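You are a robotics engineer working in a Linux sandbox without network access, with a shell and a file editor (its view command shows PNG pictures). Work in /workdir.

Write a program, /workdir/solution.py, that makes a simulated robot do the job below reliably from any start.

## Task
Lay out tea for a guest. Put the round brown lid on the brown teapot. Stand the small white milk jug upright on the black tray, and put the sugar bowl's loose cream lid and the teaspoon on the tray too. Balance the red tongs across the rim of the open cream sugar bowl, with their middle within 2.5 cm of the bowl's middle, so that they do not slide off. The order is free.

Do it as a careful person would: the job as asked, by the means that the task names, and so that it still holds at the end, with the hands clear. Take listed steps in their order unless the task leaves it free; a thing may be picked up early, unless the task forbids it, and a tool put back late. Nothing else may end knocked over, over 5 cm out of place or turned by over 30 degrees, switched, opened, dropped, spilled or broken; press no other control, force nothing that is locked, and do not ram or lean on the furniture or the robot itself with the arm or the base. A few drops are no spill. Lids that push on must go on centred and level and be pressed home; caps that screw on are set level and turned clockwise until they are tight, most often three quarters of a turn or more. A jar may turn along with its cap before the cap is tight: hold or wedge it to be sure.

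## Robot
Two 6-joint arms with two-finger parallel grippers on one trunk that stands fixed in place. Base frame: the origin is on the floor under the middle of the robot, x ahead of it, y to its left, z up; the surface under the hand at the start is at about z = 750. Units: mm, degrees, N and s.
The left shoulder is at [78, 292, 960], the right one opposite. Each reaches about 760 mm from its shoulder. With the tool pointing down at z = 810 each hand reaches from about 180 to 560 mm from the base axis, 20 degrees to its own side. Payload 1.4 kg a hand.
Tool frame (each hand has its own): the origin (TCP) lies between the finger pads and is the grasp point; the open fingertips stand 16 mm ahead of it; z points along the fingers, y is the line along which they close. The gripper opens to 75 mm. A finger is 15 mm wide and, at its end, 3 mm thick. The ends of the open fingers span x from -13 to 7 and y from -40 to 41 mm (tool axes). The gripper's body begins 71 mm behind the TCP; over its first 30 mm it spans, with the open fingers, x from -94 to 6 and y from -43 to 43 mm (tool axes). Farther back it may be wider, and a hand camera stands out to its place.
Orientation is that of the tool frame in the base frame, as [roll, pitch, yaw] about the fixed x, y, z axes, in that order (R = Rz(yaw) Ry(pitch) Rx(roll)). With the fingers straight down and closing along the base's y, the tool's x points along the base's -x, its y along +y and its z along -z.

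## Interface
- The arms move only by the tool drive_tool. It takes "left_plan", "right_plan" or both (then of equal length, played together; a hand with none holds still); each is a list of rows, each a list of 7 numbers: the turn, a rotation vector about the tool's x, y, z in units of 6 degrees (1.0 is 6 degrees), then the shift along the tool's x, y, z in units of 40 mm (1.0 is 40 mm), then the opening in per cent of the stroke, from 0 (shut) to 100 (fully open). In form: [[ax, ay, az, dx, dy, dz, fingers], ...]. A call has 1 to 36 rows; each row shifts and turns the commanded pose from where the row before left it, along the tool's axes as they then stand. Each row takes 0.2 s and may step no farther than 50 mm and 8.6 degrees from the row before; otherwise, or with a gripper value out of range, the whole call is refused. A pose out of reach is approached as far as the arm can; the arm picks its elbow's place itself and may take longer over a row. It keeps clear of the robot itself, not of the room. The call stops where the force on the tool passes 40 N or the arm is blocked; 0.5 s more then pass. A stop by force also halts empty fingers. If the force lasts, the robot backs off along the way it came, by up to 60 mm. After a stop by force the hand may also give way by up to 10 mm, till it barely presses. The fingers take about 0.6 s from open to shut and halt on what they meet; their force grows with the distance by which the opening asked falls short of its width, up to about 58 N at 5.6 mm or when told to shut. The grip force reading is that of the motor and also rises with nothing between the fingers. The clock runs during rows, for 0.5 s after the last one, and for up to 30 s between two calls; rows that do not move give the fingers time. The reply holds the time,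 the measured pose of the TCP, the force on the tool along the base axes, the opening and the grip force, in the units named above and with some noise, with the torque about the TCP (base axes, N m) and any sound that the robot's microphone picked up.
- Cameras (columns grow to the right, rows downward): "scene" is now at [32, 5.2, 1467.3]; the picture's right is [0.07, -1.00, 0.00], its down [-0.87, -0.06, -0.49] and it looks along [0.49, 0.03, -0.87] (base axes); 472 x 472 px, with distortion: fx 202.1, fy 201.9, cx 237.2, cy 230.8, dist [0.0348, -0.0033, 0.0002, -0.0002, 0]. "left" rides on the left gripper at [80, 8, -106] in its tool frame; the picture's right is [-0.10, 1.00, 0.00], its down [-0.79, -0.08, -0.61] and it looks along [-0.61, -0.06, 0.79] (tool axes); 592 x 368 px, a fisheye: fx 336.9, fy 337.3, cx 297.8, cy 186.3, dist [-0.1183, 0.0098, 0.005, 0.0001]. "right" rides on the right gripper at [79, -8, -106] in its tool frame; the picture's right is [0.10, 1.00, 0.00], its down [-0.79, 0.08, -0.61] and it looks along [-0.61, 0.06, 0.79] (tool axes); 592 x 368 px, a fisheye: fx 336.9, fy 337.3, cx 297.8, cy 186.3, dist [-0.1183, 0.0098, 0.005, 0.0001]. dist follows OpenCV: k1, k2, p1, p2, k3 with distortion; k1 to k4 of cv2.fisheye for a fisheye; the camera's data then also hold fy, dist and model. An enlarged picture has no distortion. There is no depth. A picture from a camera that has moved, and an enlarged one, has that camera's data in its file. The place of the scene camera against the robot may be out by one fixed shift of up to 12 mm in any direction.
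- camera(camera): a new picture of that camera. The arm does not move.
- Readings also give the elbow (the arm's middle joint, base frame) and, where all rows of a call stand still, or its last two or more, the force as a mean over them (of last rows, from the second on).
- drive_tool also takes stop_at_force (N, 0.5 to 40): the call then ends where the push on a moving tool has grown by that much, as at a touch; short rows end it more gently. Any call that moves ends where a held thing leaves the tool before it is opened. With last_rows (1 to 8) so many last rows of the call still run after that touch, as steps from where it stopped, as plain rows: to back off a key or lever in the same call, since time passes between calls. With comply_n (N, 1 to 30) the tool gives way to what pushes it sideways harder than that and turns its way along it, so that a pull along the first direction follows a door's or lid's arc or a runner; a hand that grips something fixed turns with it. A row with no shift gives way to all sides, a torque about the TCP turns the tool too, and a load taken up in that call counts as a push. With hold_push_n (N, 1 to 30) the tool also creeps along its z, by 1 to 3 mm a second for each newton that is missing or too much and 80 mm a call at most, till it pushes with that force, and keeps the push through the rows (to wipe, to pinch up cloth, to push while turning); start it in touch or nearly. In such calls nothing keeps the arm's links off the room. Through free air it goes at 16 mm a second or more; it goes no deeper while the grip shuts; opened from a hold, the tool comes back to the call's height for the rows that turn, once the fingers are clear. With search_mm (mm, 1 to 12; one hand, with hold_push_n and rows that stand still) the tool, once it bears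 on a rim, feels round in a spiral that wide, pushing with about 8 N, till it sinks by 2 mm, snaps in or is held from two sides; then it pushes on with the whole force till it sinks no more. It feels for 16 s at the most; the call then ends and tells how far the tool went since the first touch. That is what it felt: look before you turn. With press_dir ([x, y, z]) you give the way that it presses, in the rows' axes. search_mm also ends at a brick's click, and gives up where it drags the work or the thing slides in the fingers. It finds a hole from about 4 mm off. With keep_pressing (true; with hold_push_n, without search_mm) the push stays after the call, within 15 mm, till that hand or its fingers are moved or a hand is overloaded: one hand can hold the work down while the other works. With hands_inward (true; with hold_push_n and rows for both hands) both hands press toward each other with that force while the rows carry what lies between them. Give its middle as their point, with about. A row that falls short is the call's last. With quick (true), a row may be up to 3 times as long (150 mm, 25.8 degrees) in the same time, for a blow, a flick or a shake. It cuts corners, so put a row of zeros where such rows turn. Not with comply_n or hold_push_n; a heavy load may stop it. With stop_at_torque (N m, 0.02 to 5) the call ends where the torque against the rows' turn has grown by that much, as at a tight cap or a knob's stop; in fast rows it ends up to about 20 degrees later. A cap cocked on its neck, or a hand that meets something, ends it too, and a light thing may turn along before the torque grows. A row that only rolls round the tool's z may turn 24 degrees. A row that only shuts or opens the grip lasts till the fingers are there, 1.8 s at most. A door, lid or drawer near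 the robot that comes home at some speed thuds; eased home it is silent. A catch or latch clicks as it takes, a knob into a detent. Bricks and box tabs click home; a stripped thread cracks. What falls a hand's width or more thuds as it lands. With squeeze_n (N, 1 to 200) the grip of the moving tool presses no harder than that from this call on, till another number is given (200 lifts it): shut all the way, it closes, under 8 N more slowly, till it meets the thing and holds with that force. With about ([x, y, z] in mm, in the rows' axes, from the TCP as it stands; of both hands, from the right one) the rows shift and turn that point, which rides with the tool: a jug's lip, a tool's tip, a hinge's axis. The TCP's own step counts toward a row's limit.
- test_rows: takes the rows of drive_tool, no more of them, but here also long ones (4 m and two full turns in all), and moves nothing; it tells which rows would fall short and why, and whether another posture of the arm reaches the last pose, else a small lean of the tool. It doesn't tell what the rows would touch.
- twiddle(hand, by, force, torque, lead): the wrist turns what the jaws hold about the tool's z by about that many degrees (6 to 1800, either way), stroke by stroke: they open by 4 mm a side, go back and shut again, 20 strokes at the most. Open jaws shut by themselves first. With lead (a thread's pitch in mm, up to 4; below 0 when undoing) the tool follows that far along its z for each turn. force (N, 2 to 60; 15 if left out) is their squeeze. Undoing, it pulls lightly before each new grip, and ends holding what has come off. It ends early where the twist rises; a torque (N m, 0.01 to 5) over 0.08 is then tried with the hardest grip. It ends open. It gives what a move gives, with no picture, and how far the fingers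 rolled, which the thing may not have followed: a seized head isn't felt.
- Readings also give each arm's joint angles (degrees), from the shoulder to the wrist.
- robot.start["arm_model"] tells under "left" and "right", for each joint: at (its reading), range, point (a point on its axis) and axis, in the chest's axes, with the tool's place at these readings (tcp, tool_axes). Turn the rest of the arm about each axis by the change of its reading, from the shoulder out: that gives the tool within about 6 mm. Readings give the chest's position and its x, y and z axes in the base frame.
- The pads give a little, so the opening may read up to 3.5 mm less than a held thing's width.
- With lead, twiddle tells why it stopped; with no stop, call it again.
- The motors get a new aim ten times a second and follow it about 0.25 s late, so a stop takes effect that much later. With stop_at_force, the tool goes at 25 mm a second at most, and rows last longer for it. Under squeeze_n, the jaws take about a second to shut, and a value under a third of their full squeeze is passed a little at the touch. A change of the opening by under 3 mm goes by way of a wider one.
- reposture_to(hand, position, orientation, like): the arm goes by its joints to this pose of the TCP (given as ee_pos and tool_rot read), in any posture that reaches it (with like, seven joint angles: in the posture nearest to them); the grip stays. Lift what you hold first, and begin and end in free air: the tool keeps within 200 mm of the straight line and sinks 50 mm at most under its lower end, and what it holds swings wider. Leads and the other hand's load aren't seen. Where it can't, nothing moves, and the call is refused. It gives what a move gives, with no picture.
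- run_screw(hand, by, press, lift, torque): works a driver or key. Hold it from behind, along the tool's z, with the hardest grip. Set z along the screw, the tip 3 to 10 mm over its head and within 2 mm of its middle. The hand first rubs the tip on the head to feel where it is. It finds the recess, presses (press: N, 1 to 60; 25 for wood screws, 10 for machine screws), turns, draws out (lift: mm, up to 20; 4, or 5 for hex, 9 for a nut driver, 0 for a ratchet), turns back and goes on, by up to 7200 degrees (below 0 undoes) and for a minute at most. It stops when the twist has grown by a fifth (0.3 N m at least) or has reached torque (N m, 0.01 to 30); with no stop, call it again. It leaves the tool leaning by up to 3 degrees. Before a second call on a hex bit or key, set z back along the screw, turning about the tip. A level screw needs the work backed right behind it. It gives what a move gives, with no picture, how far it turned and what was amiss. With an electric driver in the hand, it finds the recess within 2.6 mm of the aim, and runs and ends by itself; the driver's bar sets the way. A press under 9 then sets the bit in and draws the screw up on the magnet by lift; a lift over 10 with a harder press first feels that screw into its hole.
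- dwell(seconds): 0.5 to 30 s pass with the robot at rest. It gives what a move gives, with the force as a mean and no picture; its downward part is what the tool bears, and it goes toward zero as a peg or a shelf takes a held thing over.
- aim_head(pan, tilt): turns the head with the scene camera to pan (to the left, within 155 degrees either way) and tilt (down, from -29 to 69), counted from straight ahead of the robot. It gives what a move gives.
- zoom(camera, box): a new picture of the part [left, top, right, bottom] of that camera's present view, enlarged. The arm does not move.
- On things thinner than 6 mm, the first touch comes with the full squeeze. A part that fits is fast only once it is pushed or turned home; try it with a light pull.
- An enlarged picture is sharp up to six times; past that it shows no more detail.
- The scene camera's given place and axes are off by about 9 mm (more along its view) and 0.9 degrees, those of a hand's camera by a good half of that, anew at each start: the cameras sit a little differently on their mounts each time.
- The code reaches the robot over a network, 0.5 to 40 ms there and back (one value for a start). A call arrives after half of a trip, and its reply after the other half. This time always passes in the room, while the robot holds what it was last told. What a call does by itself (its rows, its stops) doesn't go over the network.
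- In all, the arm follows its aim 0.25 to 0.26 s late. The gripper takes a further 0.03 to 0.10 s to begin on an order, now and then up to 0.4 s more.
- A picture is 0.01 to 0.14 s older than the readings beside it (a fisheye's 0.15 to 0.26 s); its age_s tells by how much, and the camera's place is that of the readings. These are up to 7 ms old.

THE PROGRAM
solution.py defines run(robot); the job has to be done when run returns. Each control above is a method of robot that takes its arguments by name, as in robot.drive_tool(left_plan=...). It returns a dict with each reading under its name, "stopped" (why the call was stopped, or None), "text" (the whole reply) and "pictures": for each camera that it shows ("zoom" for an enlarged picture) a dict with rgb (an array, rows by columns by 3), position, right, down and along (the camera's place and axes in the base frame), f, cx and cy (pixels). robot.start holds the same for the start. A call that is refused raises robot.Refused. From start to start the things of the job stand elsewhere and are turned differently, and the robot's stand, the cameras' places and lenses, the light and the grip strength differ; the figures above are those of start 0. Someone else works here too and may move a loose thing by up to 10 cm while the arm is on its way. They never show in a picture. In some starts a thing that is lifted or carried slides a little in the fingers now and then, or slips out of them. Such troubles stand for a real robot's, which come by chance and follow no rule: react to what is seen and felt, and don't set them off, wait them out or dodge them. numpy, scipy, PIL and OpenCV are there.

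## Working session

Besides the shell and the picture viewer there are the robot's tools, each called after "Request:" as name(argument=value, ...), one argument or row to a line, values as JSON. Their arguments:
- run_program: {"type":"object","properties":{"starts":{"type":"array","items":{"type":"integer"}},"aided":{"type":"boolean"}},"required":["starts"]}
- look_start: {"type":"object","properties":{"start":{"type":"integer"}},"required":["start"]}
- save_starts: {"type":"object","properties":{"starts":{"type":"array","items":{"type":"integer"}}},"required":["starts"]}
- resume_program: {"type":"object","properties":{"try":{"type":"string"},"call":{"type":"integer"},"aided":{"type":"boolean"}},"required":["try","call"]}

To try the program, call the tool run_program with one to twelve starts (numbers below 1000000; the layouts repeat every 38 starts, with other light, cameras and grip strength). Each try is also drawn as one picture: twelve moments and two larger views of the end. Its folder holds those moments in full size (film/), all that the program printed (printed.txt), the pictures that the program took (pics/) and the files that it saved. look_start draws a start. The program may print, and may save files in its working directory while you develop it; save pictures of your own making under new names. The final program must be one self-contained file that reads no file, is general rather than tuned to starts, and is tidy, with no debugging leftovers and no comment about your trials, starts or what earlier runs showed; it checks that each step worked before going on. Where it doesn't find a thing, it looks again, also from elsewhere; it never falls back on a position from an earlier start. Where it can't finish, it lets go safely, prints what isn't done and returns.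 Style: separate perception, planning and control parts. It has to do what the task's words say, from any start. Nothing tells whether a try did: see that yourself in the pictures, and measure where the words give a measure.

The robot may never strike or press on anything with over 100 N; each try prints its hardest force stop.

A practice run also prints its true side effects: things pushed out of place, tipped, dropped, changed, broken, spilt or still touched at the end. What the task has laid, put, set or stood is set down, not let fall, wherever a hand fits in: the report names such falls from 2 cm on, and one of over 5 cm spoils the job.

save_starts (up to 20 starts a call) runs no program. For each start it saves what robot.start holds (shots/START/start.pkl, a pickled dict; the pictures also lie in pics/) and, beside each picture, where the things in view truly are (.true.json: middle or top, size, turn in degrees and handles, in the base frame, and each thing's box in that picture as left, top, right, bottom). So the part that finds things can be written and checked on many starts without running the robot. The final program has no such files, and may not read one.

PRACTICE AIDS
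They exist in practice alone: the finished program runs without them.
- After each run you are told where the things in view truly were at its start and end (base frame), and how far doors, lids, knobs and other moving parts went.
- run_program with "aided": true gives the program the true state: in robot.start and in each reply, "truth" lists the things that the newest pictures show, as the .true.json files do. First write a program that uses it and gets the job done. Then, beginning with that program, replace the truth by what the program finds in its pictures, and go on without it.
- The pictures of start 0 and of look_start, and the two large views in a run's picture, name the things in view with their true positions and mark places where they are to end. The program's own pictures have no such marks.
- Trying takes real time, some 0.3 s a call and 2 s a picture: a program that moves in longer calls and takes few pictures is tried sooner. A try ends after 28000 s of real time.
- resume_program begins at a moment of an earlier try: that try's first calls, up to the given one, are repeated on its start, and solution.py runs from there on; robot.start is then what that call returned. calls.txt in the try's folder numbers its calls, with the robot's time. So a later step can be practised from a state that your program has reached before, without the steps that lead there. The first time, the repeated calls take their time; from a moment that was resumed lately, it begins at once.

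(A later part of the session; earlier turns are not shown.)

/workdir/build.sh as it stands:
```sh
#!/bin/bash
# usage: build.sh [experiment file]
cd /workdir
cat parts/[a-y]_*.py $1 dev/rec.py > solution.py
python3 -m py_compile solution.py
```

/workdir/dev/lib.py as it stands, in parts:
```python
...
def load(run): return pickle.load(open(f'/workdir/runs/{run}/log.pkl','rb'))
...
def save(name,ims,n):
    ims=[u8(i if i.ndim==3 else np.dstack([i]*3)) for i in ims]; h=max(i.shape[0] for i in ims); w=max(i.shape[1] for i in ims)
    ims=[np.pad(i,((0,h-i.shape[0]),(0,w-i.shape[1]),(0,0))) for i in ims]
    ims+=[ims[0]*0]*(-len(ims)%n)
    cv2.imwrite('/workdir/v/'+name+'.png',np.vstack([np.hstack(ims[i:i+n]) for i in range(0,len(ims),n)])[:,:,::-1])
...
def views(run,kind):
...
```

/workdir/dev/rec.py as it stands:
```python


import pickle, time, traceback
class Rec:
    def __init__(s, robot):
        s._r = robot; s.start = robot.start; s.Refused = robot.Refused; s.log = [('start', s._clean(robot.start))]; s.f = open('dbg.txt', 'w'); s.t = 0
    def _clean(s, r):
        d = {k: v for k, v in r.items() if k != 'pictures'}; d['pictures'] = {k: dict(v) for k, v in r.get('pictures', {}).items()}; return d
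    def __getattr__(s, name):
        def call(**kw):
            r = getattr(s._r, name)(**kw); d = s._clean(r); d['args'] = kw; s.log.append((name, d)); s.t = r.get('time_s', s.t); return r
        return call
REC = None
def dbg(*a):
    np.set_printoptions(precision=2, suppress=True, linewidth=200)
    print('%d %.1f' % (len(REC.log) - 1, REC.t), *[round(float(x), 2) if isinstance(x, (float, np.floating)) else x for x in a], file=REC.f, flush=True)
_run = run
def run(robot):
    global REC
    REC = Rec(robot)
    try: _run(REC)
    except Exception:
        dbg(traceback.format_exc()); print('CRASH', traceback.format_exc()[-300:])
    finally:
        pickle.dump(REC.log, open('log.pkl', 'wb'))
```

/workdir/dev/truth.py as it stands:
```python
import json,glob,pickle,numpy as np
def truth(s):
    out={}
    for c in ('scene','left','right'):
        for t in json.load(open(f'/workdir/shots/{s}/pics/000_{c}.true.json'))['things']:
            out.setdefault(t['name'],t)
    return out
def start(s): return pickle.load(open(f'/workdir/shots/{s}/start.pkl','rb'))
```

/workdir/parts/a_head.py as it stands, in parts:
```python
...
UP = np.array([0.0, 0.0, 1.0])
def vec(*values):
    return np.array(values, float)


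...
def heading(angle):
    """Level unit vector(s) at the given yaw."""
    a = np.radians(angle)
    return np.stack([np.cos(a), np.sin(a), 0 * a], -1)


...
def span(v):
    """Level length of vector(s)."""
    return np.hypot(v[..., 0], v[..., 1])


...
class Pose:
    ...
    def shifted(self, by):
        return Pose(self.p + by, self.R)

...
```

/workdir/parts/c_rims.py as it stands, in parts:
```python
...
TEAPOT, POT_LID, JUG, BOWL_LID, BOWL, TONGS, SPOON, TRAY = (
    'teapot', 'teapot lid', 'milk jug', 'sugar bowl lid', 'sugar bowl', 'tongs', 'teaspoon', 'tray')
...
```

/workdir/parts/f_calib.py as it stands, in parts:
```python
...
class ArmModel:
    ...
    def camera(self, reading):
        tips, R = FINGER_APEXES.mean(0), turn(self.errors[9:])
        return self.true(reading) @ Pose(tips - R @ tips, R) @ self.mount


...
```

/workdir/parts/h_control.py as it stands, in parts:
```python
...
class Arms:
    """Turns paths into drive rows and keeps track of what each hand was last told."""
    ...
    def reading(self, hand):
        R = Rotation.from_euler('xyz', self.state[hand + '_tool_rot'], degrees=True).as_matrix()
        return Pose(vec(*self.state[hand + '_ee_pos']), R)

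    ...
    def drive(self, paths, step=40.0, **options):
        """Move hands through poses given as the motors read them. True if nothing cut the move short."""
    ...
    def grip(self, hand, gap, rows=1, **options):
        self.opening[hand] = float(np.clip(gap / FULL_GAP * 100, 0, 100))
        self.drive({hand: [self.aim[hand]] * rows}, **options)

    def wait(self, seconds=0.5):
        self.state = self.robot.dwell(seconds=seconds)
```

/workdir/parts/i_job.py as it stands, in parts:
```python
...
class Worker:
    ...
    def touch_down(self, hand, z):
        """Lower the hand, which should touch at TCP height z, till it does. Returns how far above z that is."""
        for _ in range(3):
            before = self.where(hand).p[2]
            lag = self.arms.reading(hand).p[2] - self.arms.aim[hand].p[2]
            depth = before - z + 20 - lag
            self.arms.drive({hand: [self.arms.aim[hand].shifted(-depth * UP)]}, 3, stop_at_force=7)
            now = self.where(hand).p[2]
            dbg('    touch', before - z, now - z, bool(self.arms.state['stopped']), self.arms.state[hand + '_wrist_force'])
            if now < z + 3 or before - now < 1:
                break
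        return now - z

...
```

View /workdir/v/a.png

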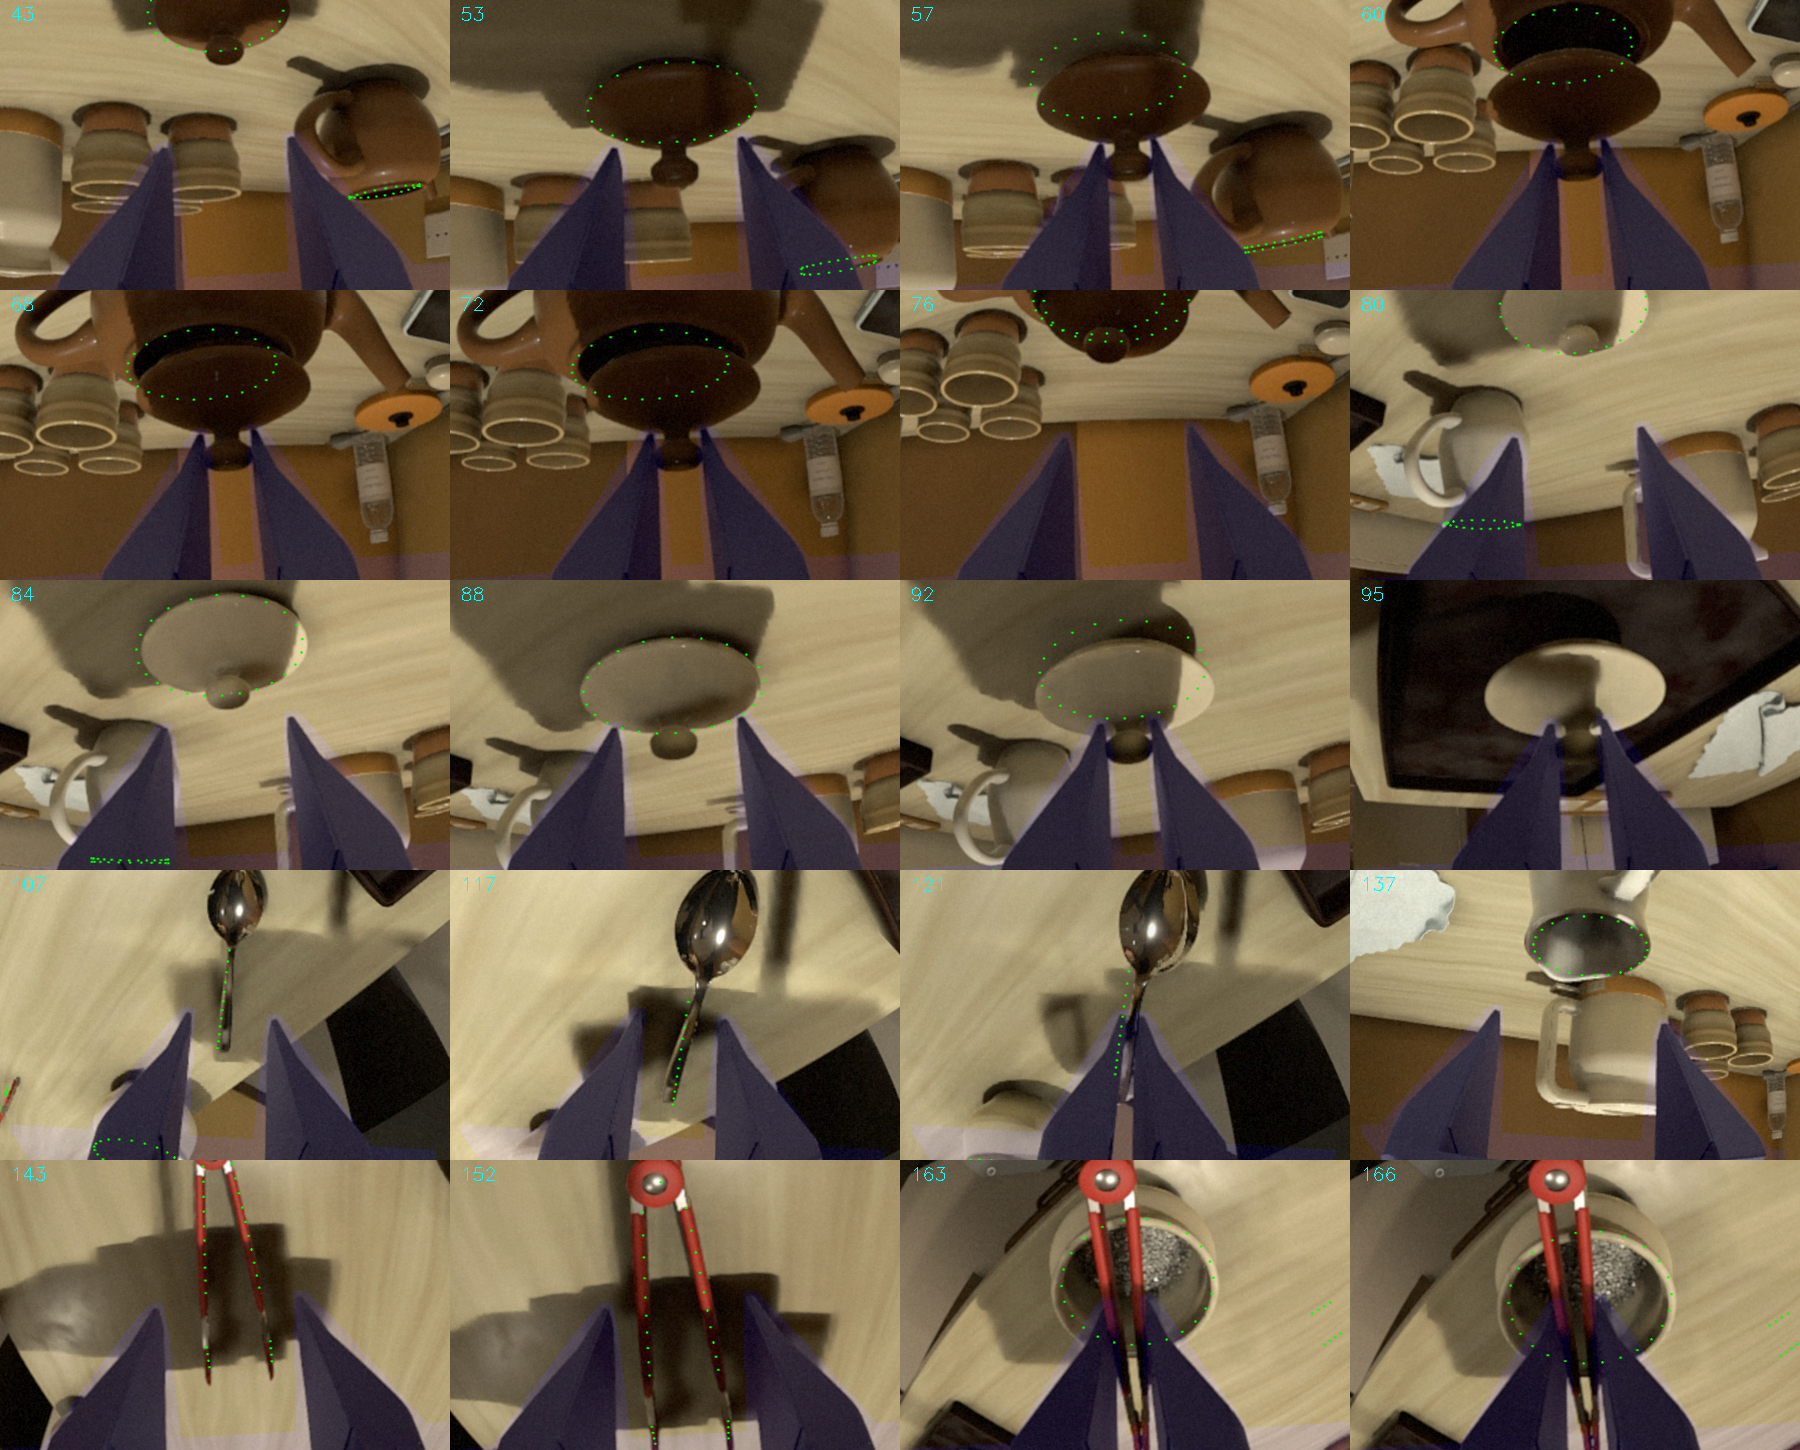

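```bash
cd /workdir/dev; cat > t12.py <<'EOF'
from lib import *
O=list(views('011_start1','plan')); o=O[-1]; P=o['view']
for t in o['truth']:
    if t['name'] in (POT_LID,TEAPOT,TONGS,BOWL,SPOON): print(t)
im=P.rgb[80:720,140:1220]
save('a',[cv2.resize((im/255)**.8*255,None,fx=1.6,fy=1.6,interpolation=cv2.INTER_CUBIC)],1)
L=load('011_start1')
for i in (53,57,60,68,72,76):
    print(i,[(t['name'],t['centre'],t['tilt']) for t in L[i][1]['truth'] if t['name'] in (POT_LID,TEAPOT)])
EOF
python3 t12.py; cat ../runs/011_start1/calls.txt | sed -n 66,76p; python3 -c "
import cv2
im=cv2.imread('/workdir/runs/011_start1/film.png'); cv2.imwrite('/workdir/v/b.png',cv2.resize(im[730:770,230:430],None,fx=4,fy=4,interpolation=cv2.INTER_CUBIC))"
```

```text
{'name': 'teapot lid', 'centre': [638.0, 389.0, 857.0], 'size': [73.0, 73.0, 40.0], 'yaw': 39.0, 'tilt': 14, 'foot_top_z': [829.0, 886.0], 'handles': [[636.0, 386.0, 873.0]]}
{'name': 'teapot', 'centre': [636.0, 390.0, 797.0], 'size': [213.0, 117.0, 94.0], 'yaw': -94.0, 'tilt': 0, 'foot_top_z': [750.0, 844.0], 'handles': [[629.0, 290.0, 804.0]]}
{'name': 'teaspoon', 'centre': [396.0, -304.0, 762.0], 'size': [140.0, 29.0, 14.0], 'yaw': 158.0, 'tilt': 18, 'foot_top_z': [751.0, 774.0], 'handles': [[414.0, -311.0, 762.0]]}
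{'name': 'tongs', 'centre': [306.0, 128.0, 824.0], 'size': [165.0, 33.0, 30.0], 'yaw': -35.0, 'tilt': 0, 'foot_top_z': [809.0, 839.0], 'handles': [[287.0, 131.0, 824.0]]}
{'name': 'sugar bowl', 'centre': [295.0, 130.0, 782.0], 'size': [89.0, 89.0, 65.0], 'yaw': 0.0, 'tilt': 0, 'foot_top_z': [750.0, 815.0]}
53 [('teapot lid', [594.0, 215.0, 770.0], 0), ('teapot', [636.0, 390.0, 797.0], 0)]
57 [('teapot lid', [585.0, 218.0, 787.0], 3), ('teapot', [636.0, 390.0, 797.0], 0)]
60 [('teapot lid', [636.0, 387.0, 882.0], 1), ('teapot', [636.0, 390.0, 797.0], 0)]
68 [('teapot lid', [639.0, 393.0, 864.0], 1), ('teapot', [636.0, 390.0, 797.0], 0)]
72 [('teapot lid', [644.0, 394.0, 861.0], 2), ('teapot', [636.0, 390.0, 797.0], 0)]
76 [('teapot lid', [638.0, 389.0, 857.0], 14), ('teapot', [636.0, 390.0, 797.0], 0)]
66 73.3 s drive_tool
67 74.4 s dwell
68 74.4 s camera
69 76.5 s drive_tool
70 77.4 s drive_tool
71 78.4 s dwell
72 78.5 s camera
73 79.6 s drive_tool
74 81.1 s drive_tool
75 82.2 s dwell
76 82.2 s camera
```

View /workdir/v/a.png

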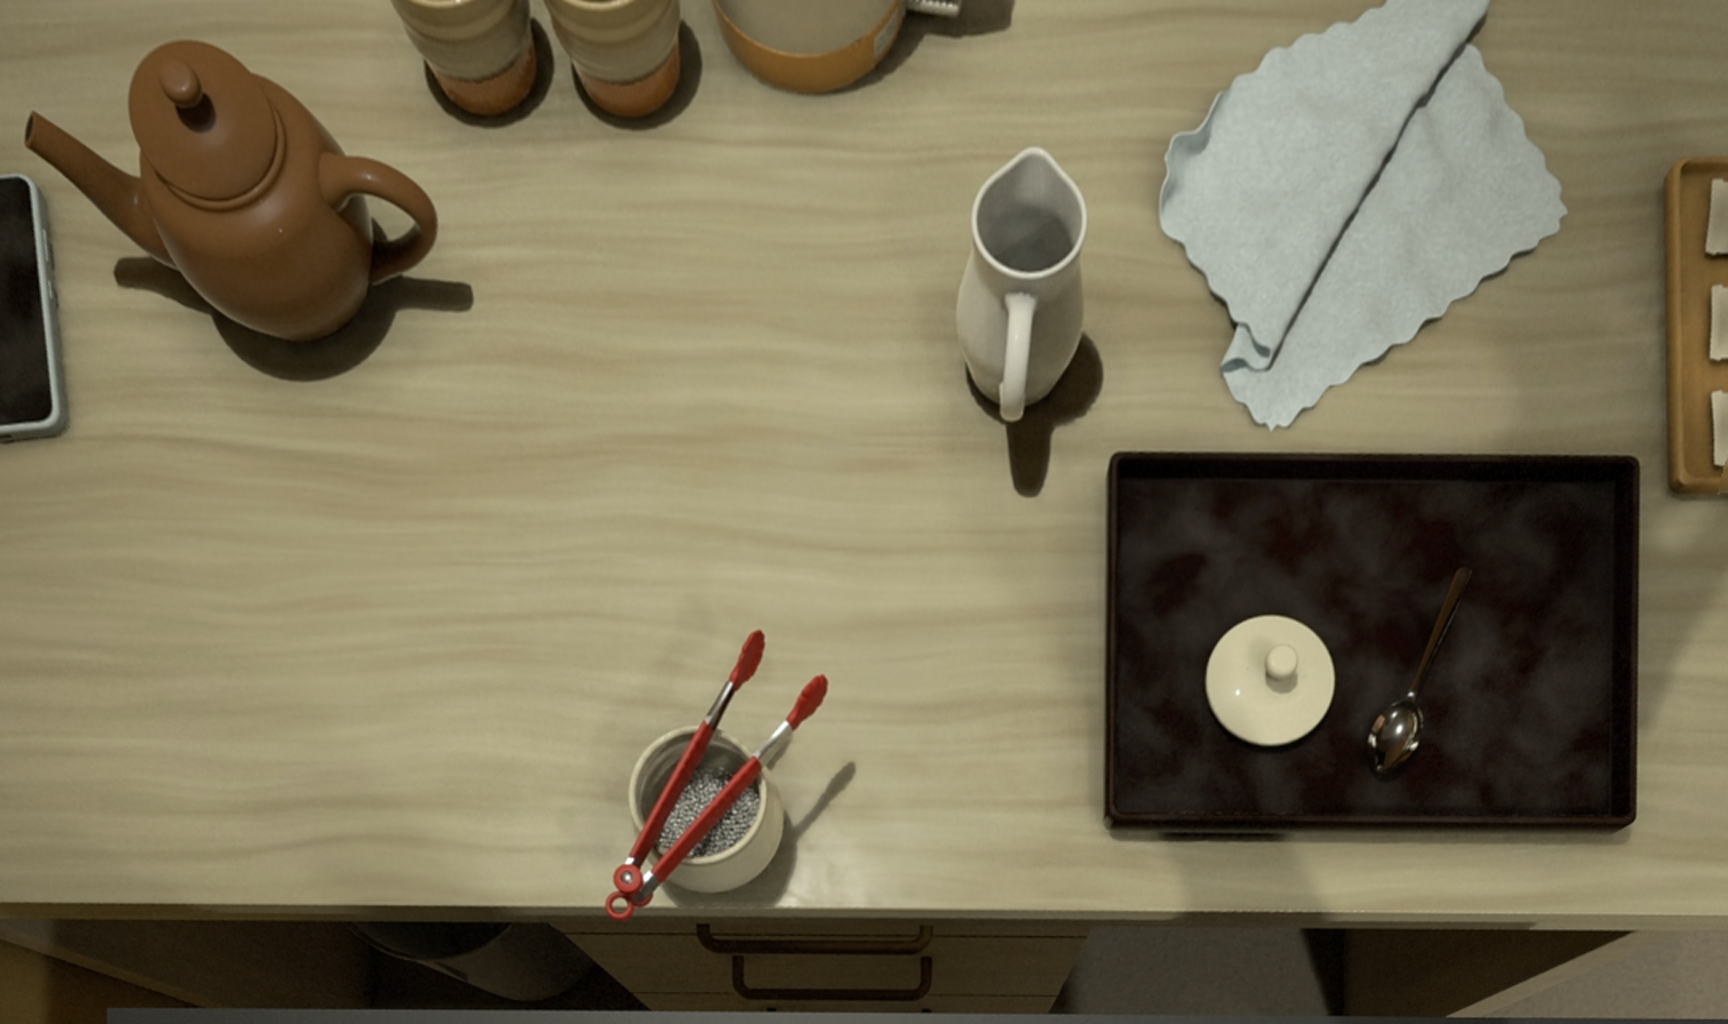

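View /workdir/v/b.png

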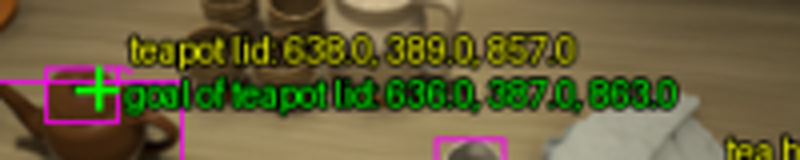

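```bash
cd /workdir; cat > dev/e7.py <<'EOF'

def run(robot):
    A=Arms(robot); h='left'; A.opening[h]=0.0
    def tr(tag=None):
        A.wait(); T={t['name']:t for t in robot.camera(camera=h)['truth']}; t=T[POT_LID]; p=T[TEAPOT]
        d=vec(*t['centre'])-(vec(*p['centre'][:2],0)+2.8*heading(p['yaw']))
        if tag: dbg(tag,d,t['tilt'],p['centre'],A.reading(h).p,A.state[h+'_wrist_force'],A.state['stopped'] and A.state['stopped'][:150])
        return d
    d=tr('start'); base=A.reading(h).p-d   # reading when lid centre at pot axis, z=0
    def goto(off,z,n=4):
        for k in range(n):
            miss=base+np.r_[off,z]-A.reading(h).p
            if span(miss)<.6 and miss[2]>-2: break
            miss[2]=min(miss[2],0)*.8
            A.drive({h:[A.aim[h].shifted(miss)]},15)
    for off in ((0,0),(-2,0),(-4,0),(0,3),(0,-5)):
        goto(vec(*off),868); tr('hover %s'%(off,))
        A.drive({h:[A.aim[h].shifted(-28*UP)]},3,stop_at_force=7); tr('  touch')
        if off==(0,-5):
            R=A.aim[h].R
            A.state=robot.drive_tool(left_plan=[[0,0,0,0,0,0,0]]*3,hold_push_n=6,search_mm=7,press_dir=(R.T@-UP).tolist()); dbg(A.state['text'][:400].replace('\n','|'),A.state['time_s']); tr('  search')
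        else: A.drive({h:[A.aim[h].shifted(30*UP)]},12)
    A.grip(h,50); tr('released'); A.drive({h:[A.aim[h].shifted(40*UP)]},12); tr('up')
EOF
./build.sh dev/e7.py
```

```text
(no output)
```

Request:
resume_program(
  try="011_start1",
  call=59,
  aided=true,
)

```text
start 1: the program ran to its end; ended at 131 s after 58 calls; force stops 0; side effects: none; picture: runs/012_start1/film.png
truly, at the start (base frame, mm): teapot lid middle [594.0, 215.0, 770.0], turned 63.0 degrees; teapot middle [636.0, 390.0, 797.0], turned -94.0 degrees; milk jug middle [571.0, -52.0, 800.0], turned 175.0 degrees; tea tray top [410.0, -270.0, 755.0], turned -90.0 degrees; sugar bowl lid middle [530.0, 67.0, 768.0], turned -153.0 degrees; teaspoon middle [325.0, -16.0, 757.0], turned -54.0 degrees; tongs middle [451.0, 282.0, 765.0], turned -90.0 degrees; sugar bowl middle [295.0, 130.0, 782.0], turned 0.0 degrees; leather tray middle [410.0, -270.0, 761.0], turned -90.0 degrees; top desk drawer middle [459.0, 80.0, 613.0], slid to 0.0 (shut 0.0, open 360.0); mobile phone middle [613.0, 579.0, 755.0], turned -84.0 degrees
truly, at the end (base frame, mm): teapot lid middle [637.0, 384.0, 854.0], turned 42.0 degrees; teapot middle [637.0, 389.0, 797.0], turned -93.0 degrees; milk jug middle [571.0, -52.0, 800.0], turned 175.0 degrees; tea tray top [410.0, -270.0, 755.0], turned -90.0 degrees; sugar bowl lid middle [530.0, 67.0, 768.0], turned -153.0 degrees; teaspoon middle [325.0, -16.0, 757.0], turned -54.0 degrees; tongs middle [451.0, 282.0, 765.0], turned -90.0 degrees; sugar bowl middle [295.0, 130.0, 782.0], turned 0.0 degrees; stoneware cup middle [769.0, 275.0, 785.0], turned 44.0 degrees; mobile phone middle [613.0, 579.0, 755.0], turned -84.0 degrees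; stoneware cup middle [769.0, 187.0, 785.0], turned 111.0 degrees; stoneware cup middle [877.0, 279.0, 785.0], turned -90.0 degrees; earbud case lid middle [732.0, 646.0, 770.0], turned to -0.0 degrees (shut 0.0, open 100.0); earbud case middle [732.0, 646.0, 757.0], turned -66.0 degrees; stoneware cup middle [868.0, 187.0, 785.0], turned -23.0 degrees; lipstick middle [775.0, 653.0, 755.0], turned -74.0 degrees
truly, parts that move: top desk drawer slides from 0 (shut) to 360 (open) mm: 0 at the start, 0 to 0 on the way, 0 at the end; kettle lid turns from 0 (shut) to 80 (open) degrees: 0 at the start, 0 to 0 on the way, 0 at the end; kettle switch turns from 0 (shut) to 14 (open) degrees: 0 at the start, 0 to 0 on the way, 0 at the end; earbud case lid turns from 0 (shut) to 100 (open) degrees: -0 at the start, -0 to -0 on the way, -0 at the end
```

```bash
cd /workdir && ls && cat runs/012_start1/dbg.txt | head -60 && cat dev/e7.py && wc -l parts/*.py
```

```text
__pycache__
build.sh
dev
parts
pics
runs
shots
solution.py
start0
v
2 69.7 start [  0.2   -0.21 883.  ] 1 [636.0, 390.0, 797.0] [636.6 389.  900.4] [-7.2, -1.4, -1.8] None
8 73.7 hover (0, 0) [  1.2   -0.21 864.  ] 1 [636.0, 390.0, 797.0] [637.2 389.1 881. ] [-6.5, -0.9, -0.5] None
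11 77.2   touch [  5.2    0.79 861.  ] 0 [636.0, 390.0, 797.0] [640.8 390.  878.6] [-4.1, -0.3, -1.1] None
16 80.9 hover (-2, 0) [ -1.8   -0.21 868.  ] 2 [636.0, 390.0, 797.0] [634.5 389.  886.2] [6.7, 0.9, -1.3] None
19 83.3   touch [ -4.8   -0.21 860.  ] 3 [636.0, 390.0, 797.0] [631.9 387.6 878. ] [-4.8, -0.8, -1.5] None
26 88.7 hover (-4, 0) [ -4.8   -0.21 866.  ] 3 [636.0, 390.0, 797.0] [631.4 389.3 883.6] [3.7, -1.1, 0.1] None
29 91.2   touch [ -5.8   -0.21 861.  ] 3 [636.0, 390.0, 797.0] [631.1 388.6 878.9] [-0.3, -0.3, -0.6] None
36 96.4 hover (0, 3) [ -0.8    1.79 859.  ] 3 [636.0, 390.0, 797.0] [635.6 391.8 877.4] [0.9, 0.3, -0.2] None
39 99.0   touch [  1.2    1.79 856.  ] 3 [636.0, 390.0, 797.0] [637.3 391.2 873.5] [-0.5, -0.8, 0.4] None
46 104.2 hover (0, -5) [ -1.8   -4.21 862.  ] 4 [636.0, 390.0, 797.0] [635.2 383.5 879.5] [-4.6, 0.5, -1.4] None
49 106.5   touch [  0.2   -4.21 861.  ] 4 [636.0, 390.0, 797.0] [636.8 383.2 879. ] [-1.3, -0.4, -0.9] None
50 125.3 time_s: 125.3|left_ee_pos: [638.7, 384.2, 874.0]|left_tool_rot: [179.4, 45.1, -172.5]|left_wrist_force: [-5.4, 0.9, 7.4]|left_mean force: [-1.12, 0.46, 7.0]|left_torque: [-0.15, -0.02, -0.09]|left_finger_gap: 19.0|left_gripper_force: 29.5|left_joint angles: [-8.2, 44.3, 0.0, 76.5, 14.1, 90.1, -0.5]|left_elbow: [261.9, 328.8, 1148.8]|right_ee_pos: [223.1, -482.7, 996.3]|right_tool_rot: [180.0, 0.1, 125.3
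52 126.3   search [  3.15  -1.2  859.  ] 3 [637.0, 389.0, 797.0] [638.7 384.2 874. ] [-6.1, 1.1, 7.1] None
55 128.5 released [  2.15  -0.2  857.  ] 9 [637.0, 389.0, 797.0] [635.5 383.4 864.9] [-1.6, 1.2, 4.6] None
58 130.9 up [  0.15  -2.2  854.  ] 0 [637.0, 389.0, 797.0] [614.9 378.  864. ] [-1.2, -0.1, -1.3] None

def run(robot):
    A=Arms(robot); h='left'; A.opening[h]=0.0
    def tr(tag=None):
        A.wait(); T={t['name']:t for t in robot.camera(camera=h)['truth']}; t=T[POT_LID]; p=T[TEAPOT]
        d=vec(*t['centre'])-(vec(*p['centre'][:2],0)+2.8*heading(p['yaw']))
        if tag: dbg(tag,d,t['tilt'],p['centre'],A.reading(h).p,A.state[h+'_wrist_force'],A.state['stopped'] and A.state['stopped'][:150])
        return d
    d=tr('start'); base=A.reading(h).p-d   # reading when lid centre at pot axis, z=0
    def goto(off,z,n=4):
        for k in range(n):
            miss=base+np.r_[off,z]-A.reading(h).p
            if span(miss)<.6 and miss[2]>-2: break
            miss[2]=min(miss[2],0)*.8
            A.drive({h:[A.aim[h].shifted(miss)]},15)
    for off in ((0,0),(-2,0),(-4,0),(0,3),(0,-5)):
        goto(vec(*off),868); tr('hover %s'%(off,))
        A.drive({h:[A.aim[h].shifted(-28*UP)]},3,stop_at_force=7); tr('  touch')
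        if off==(0,-5):
            R=A.aim[h].R
            A.state=robot.drive_tool(left_plan=[[0,0,0,0,0,0,0]]*3,hold_push_n=6,search_mm=7,press_dir=(R.T@-UP).tolist()); dbg(A.state['text'][:400].replace('\n','|'),A.state['time_s']); tr('  search')
        else: A.drive({h:[A.aim[h].shifted(30*UP)]},12)
    A.grip(h,50); tr('released'); A.drive({h:[A.aim[h].shifted(40*UP)]},12); tr('up')
   95 parts/a_head.py
   35 parts/a_kin.py
  160 parts/b_view.py
  179 parts/c_rims.py
  112 parts/d_stencil.py
   48 parts/e_hand.py
   53 parts/e_scene.py
  152 parts/f_calib.py
  239 parts/g_plan.py
   64 parts/h_control.py
  238 parts/i_job.py
 1375 total
```

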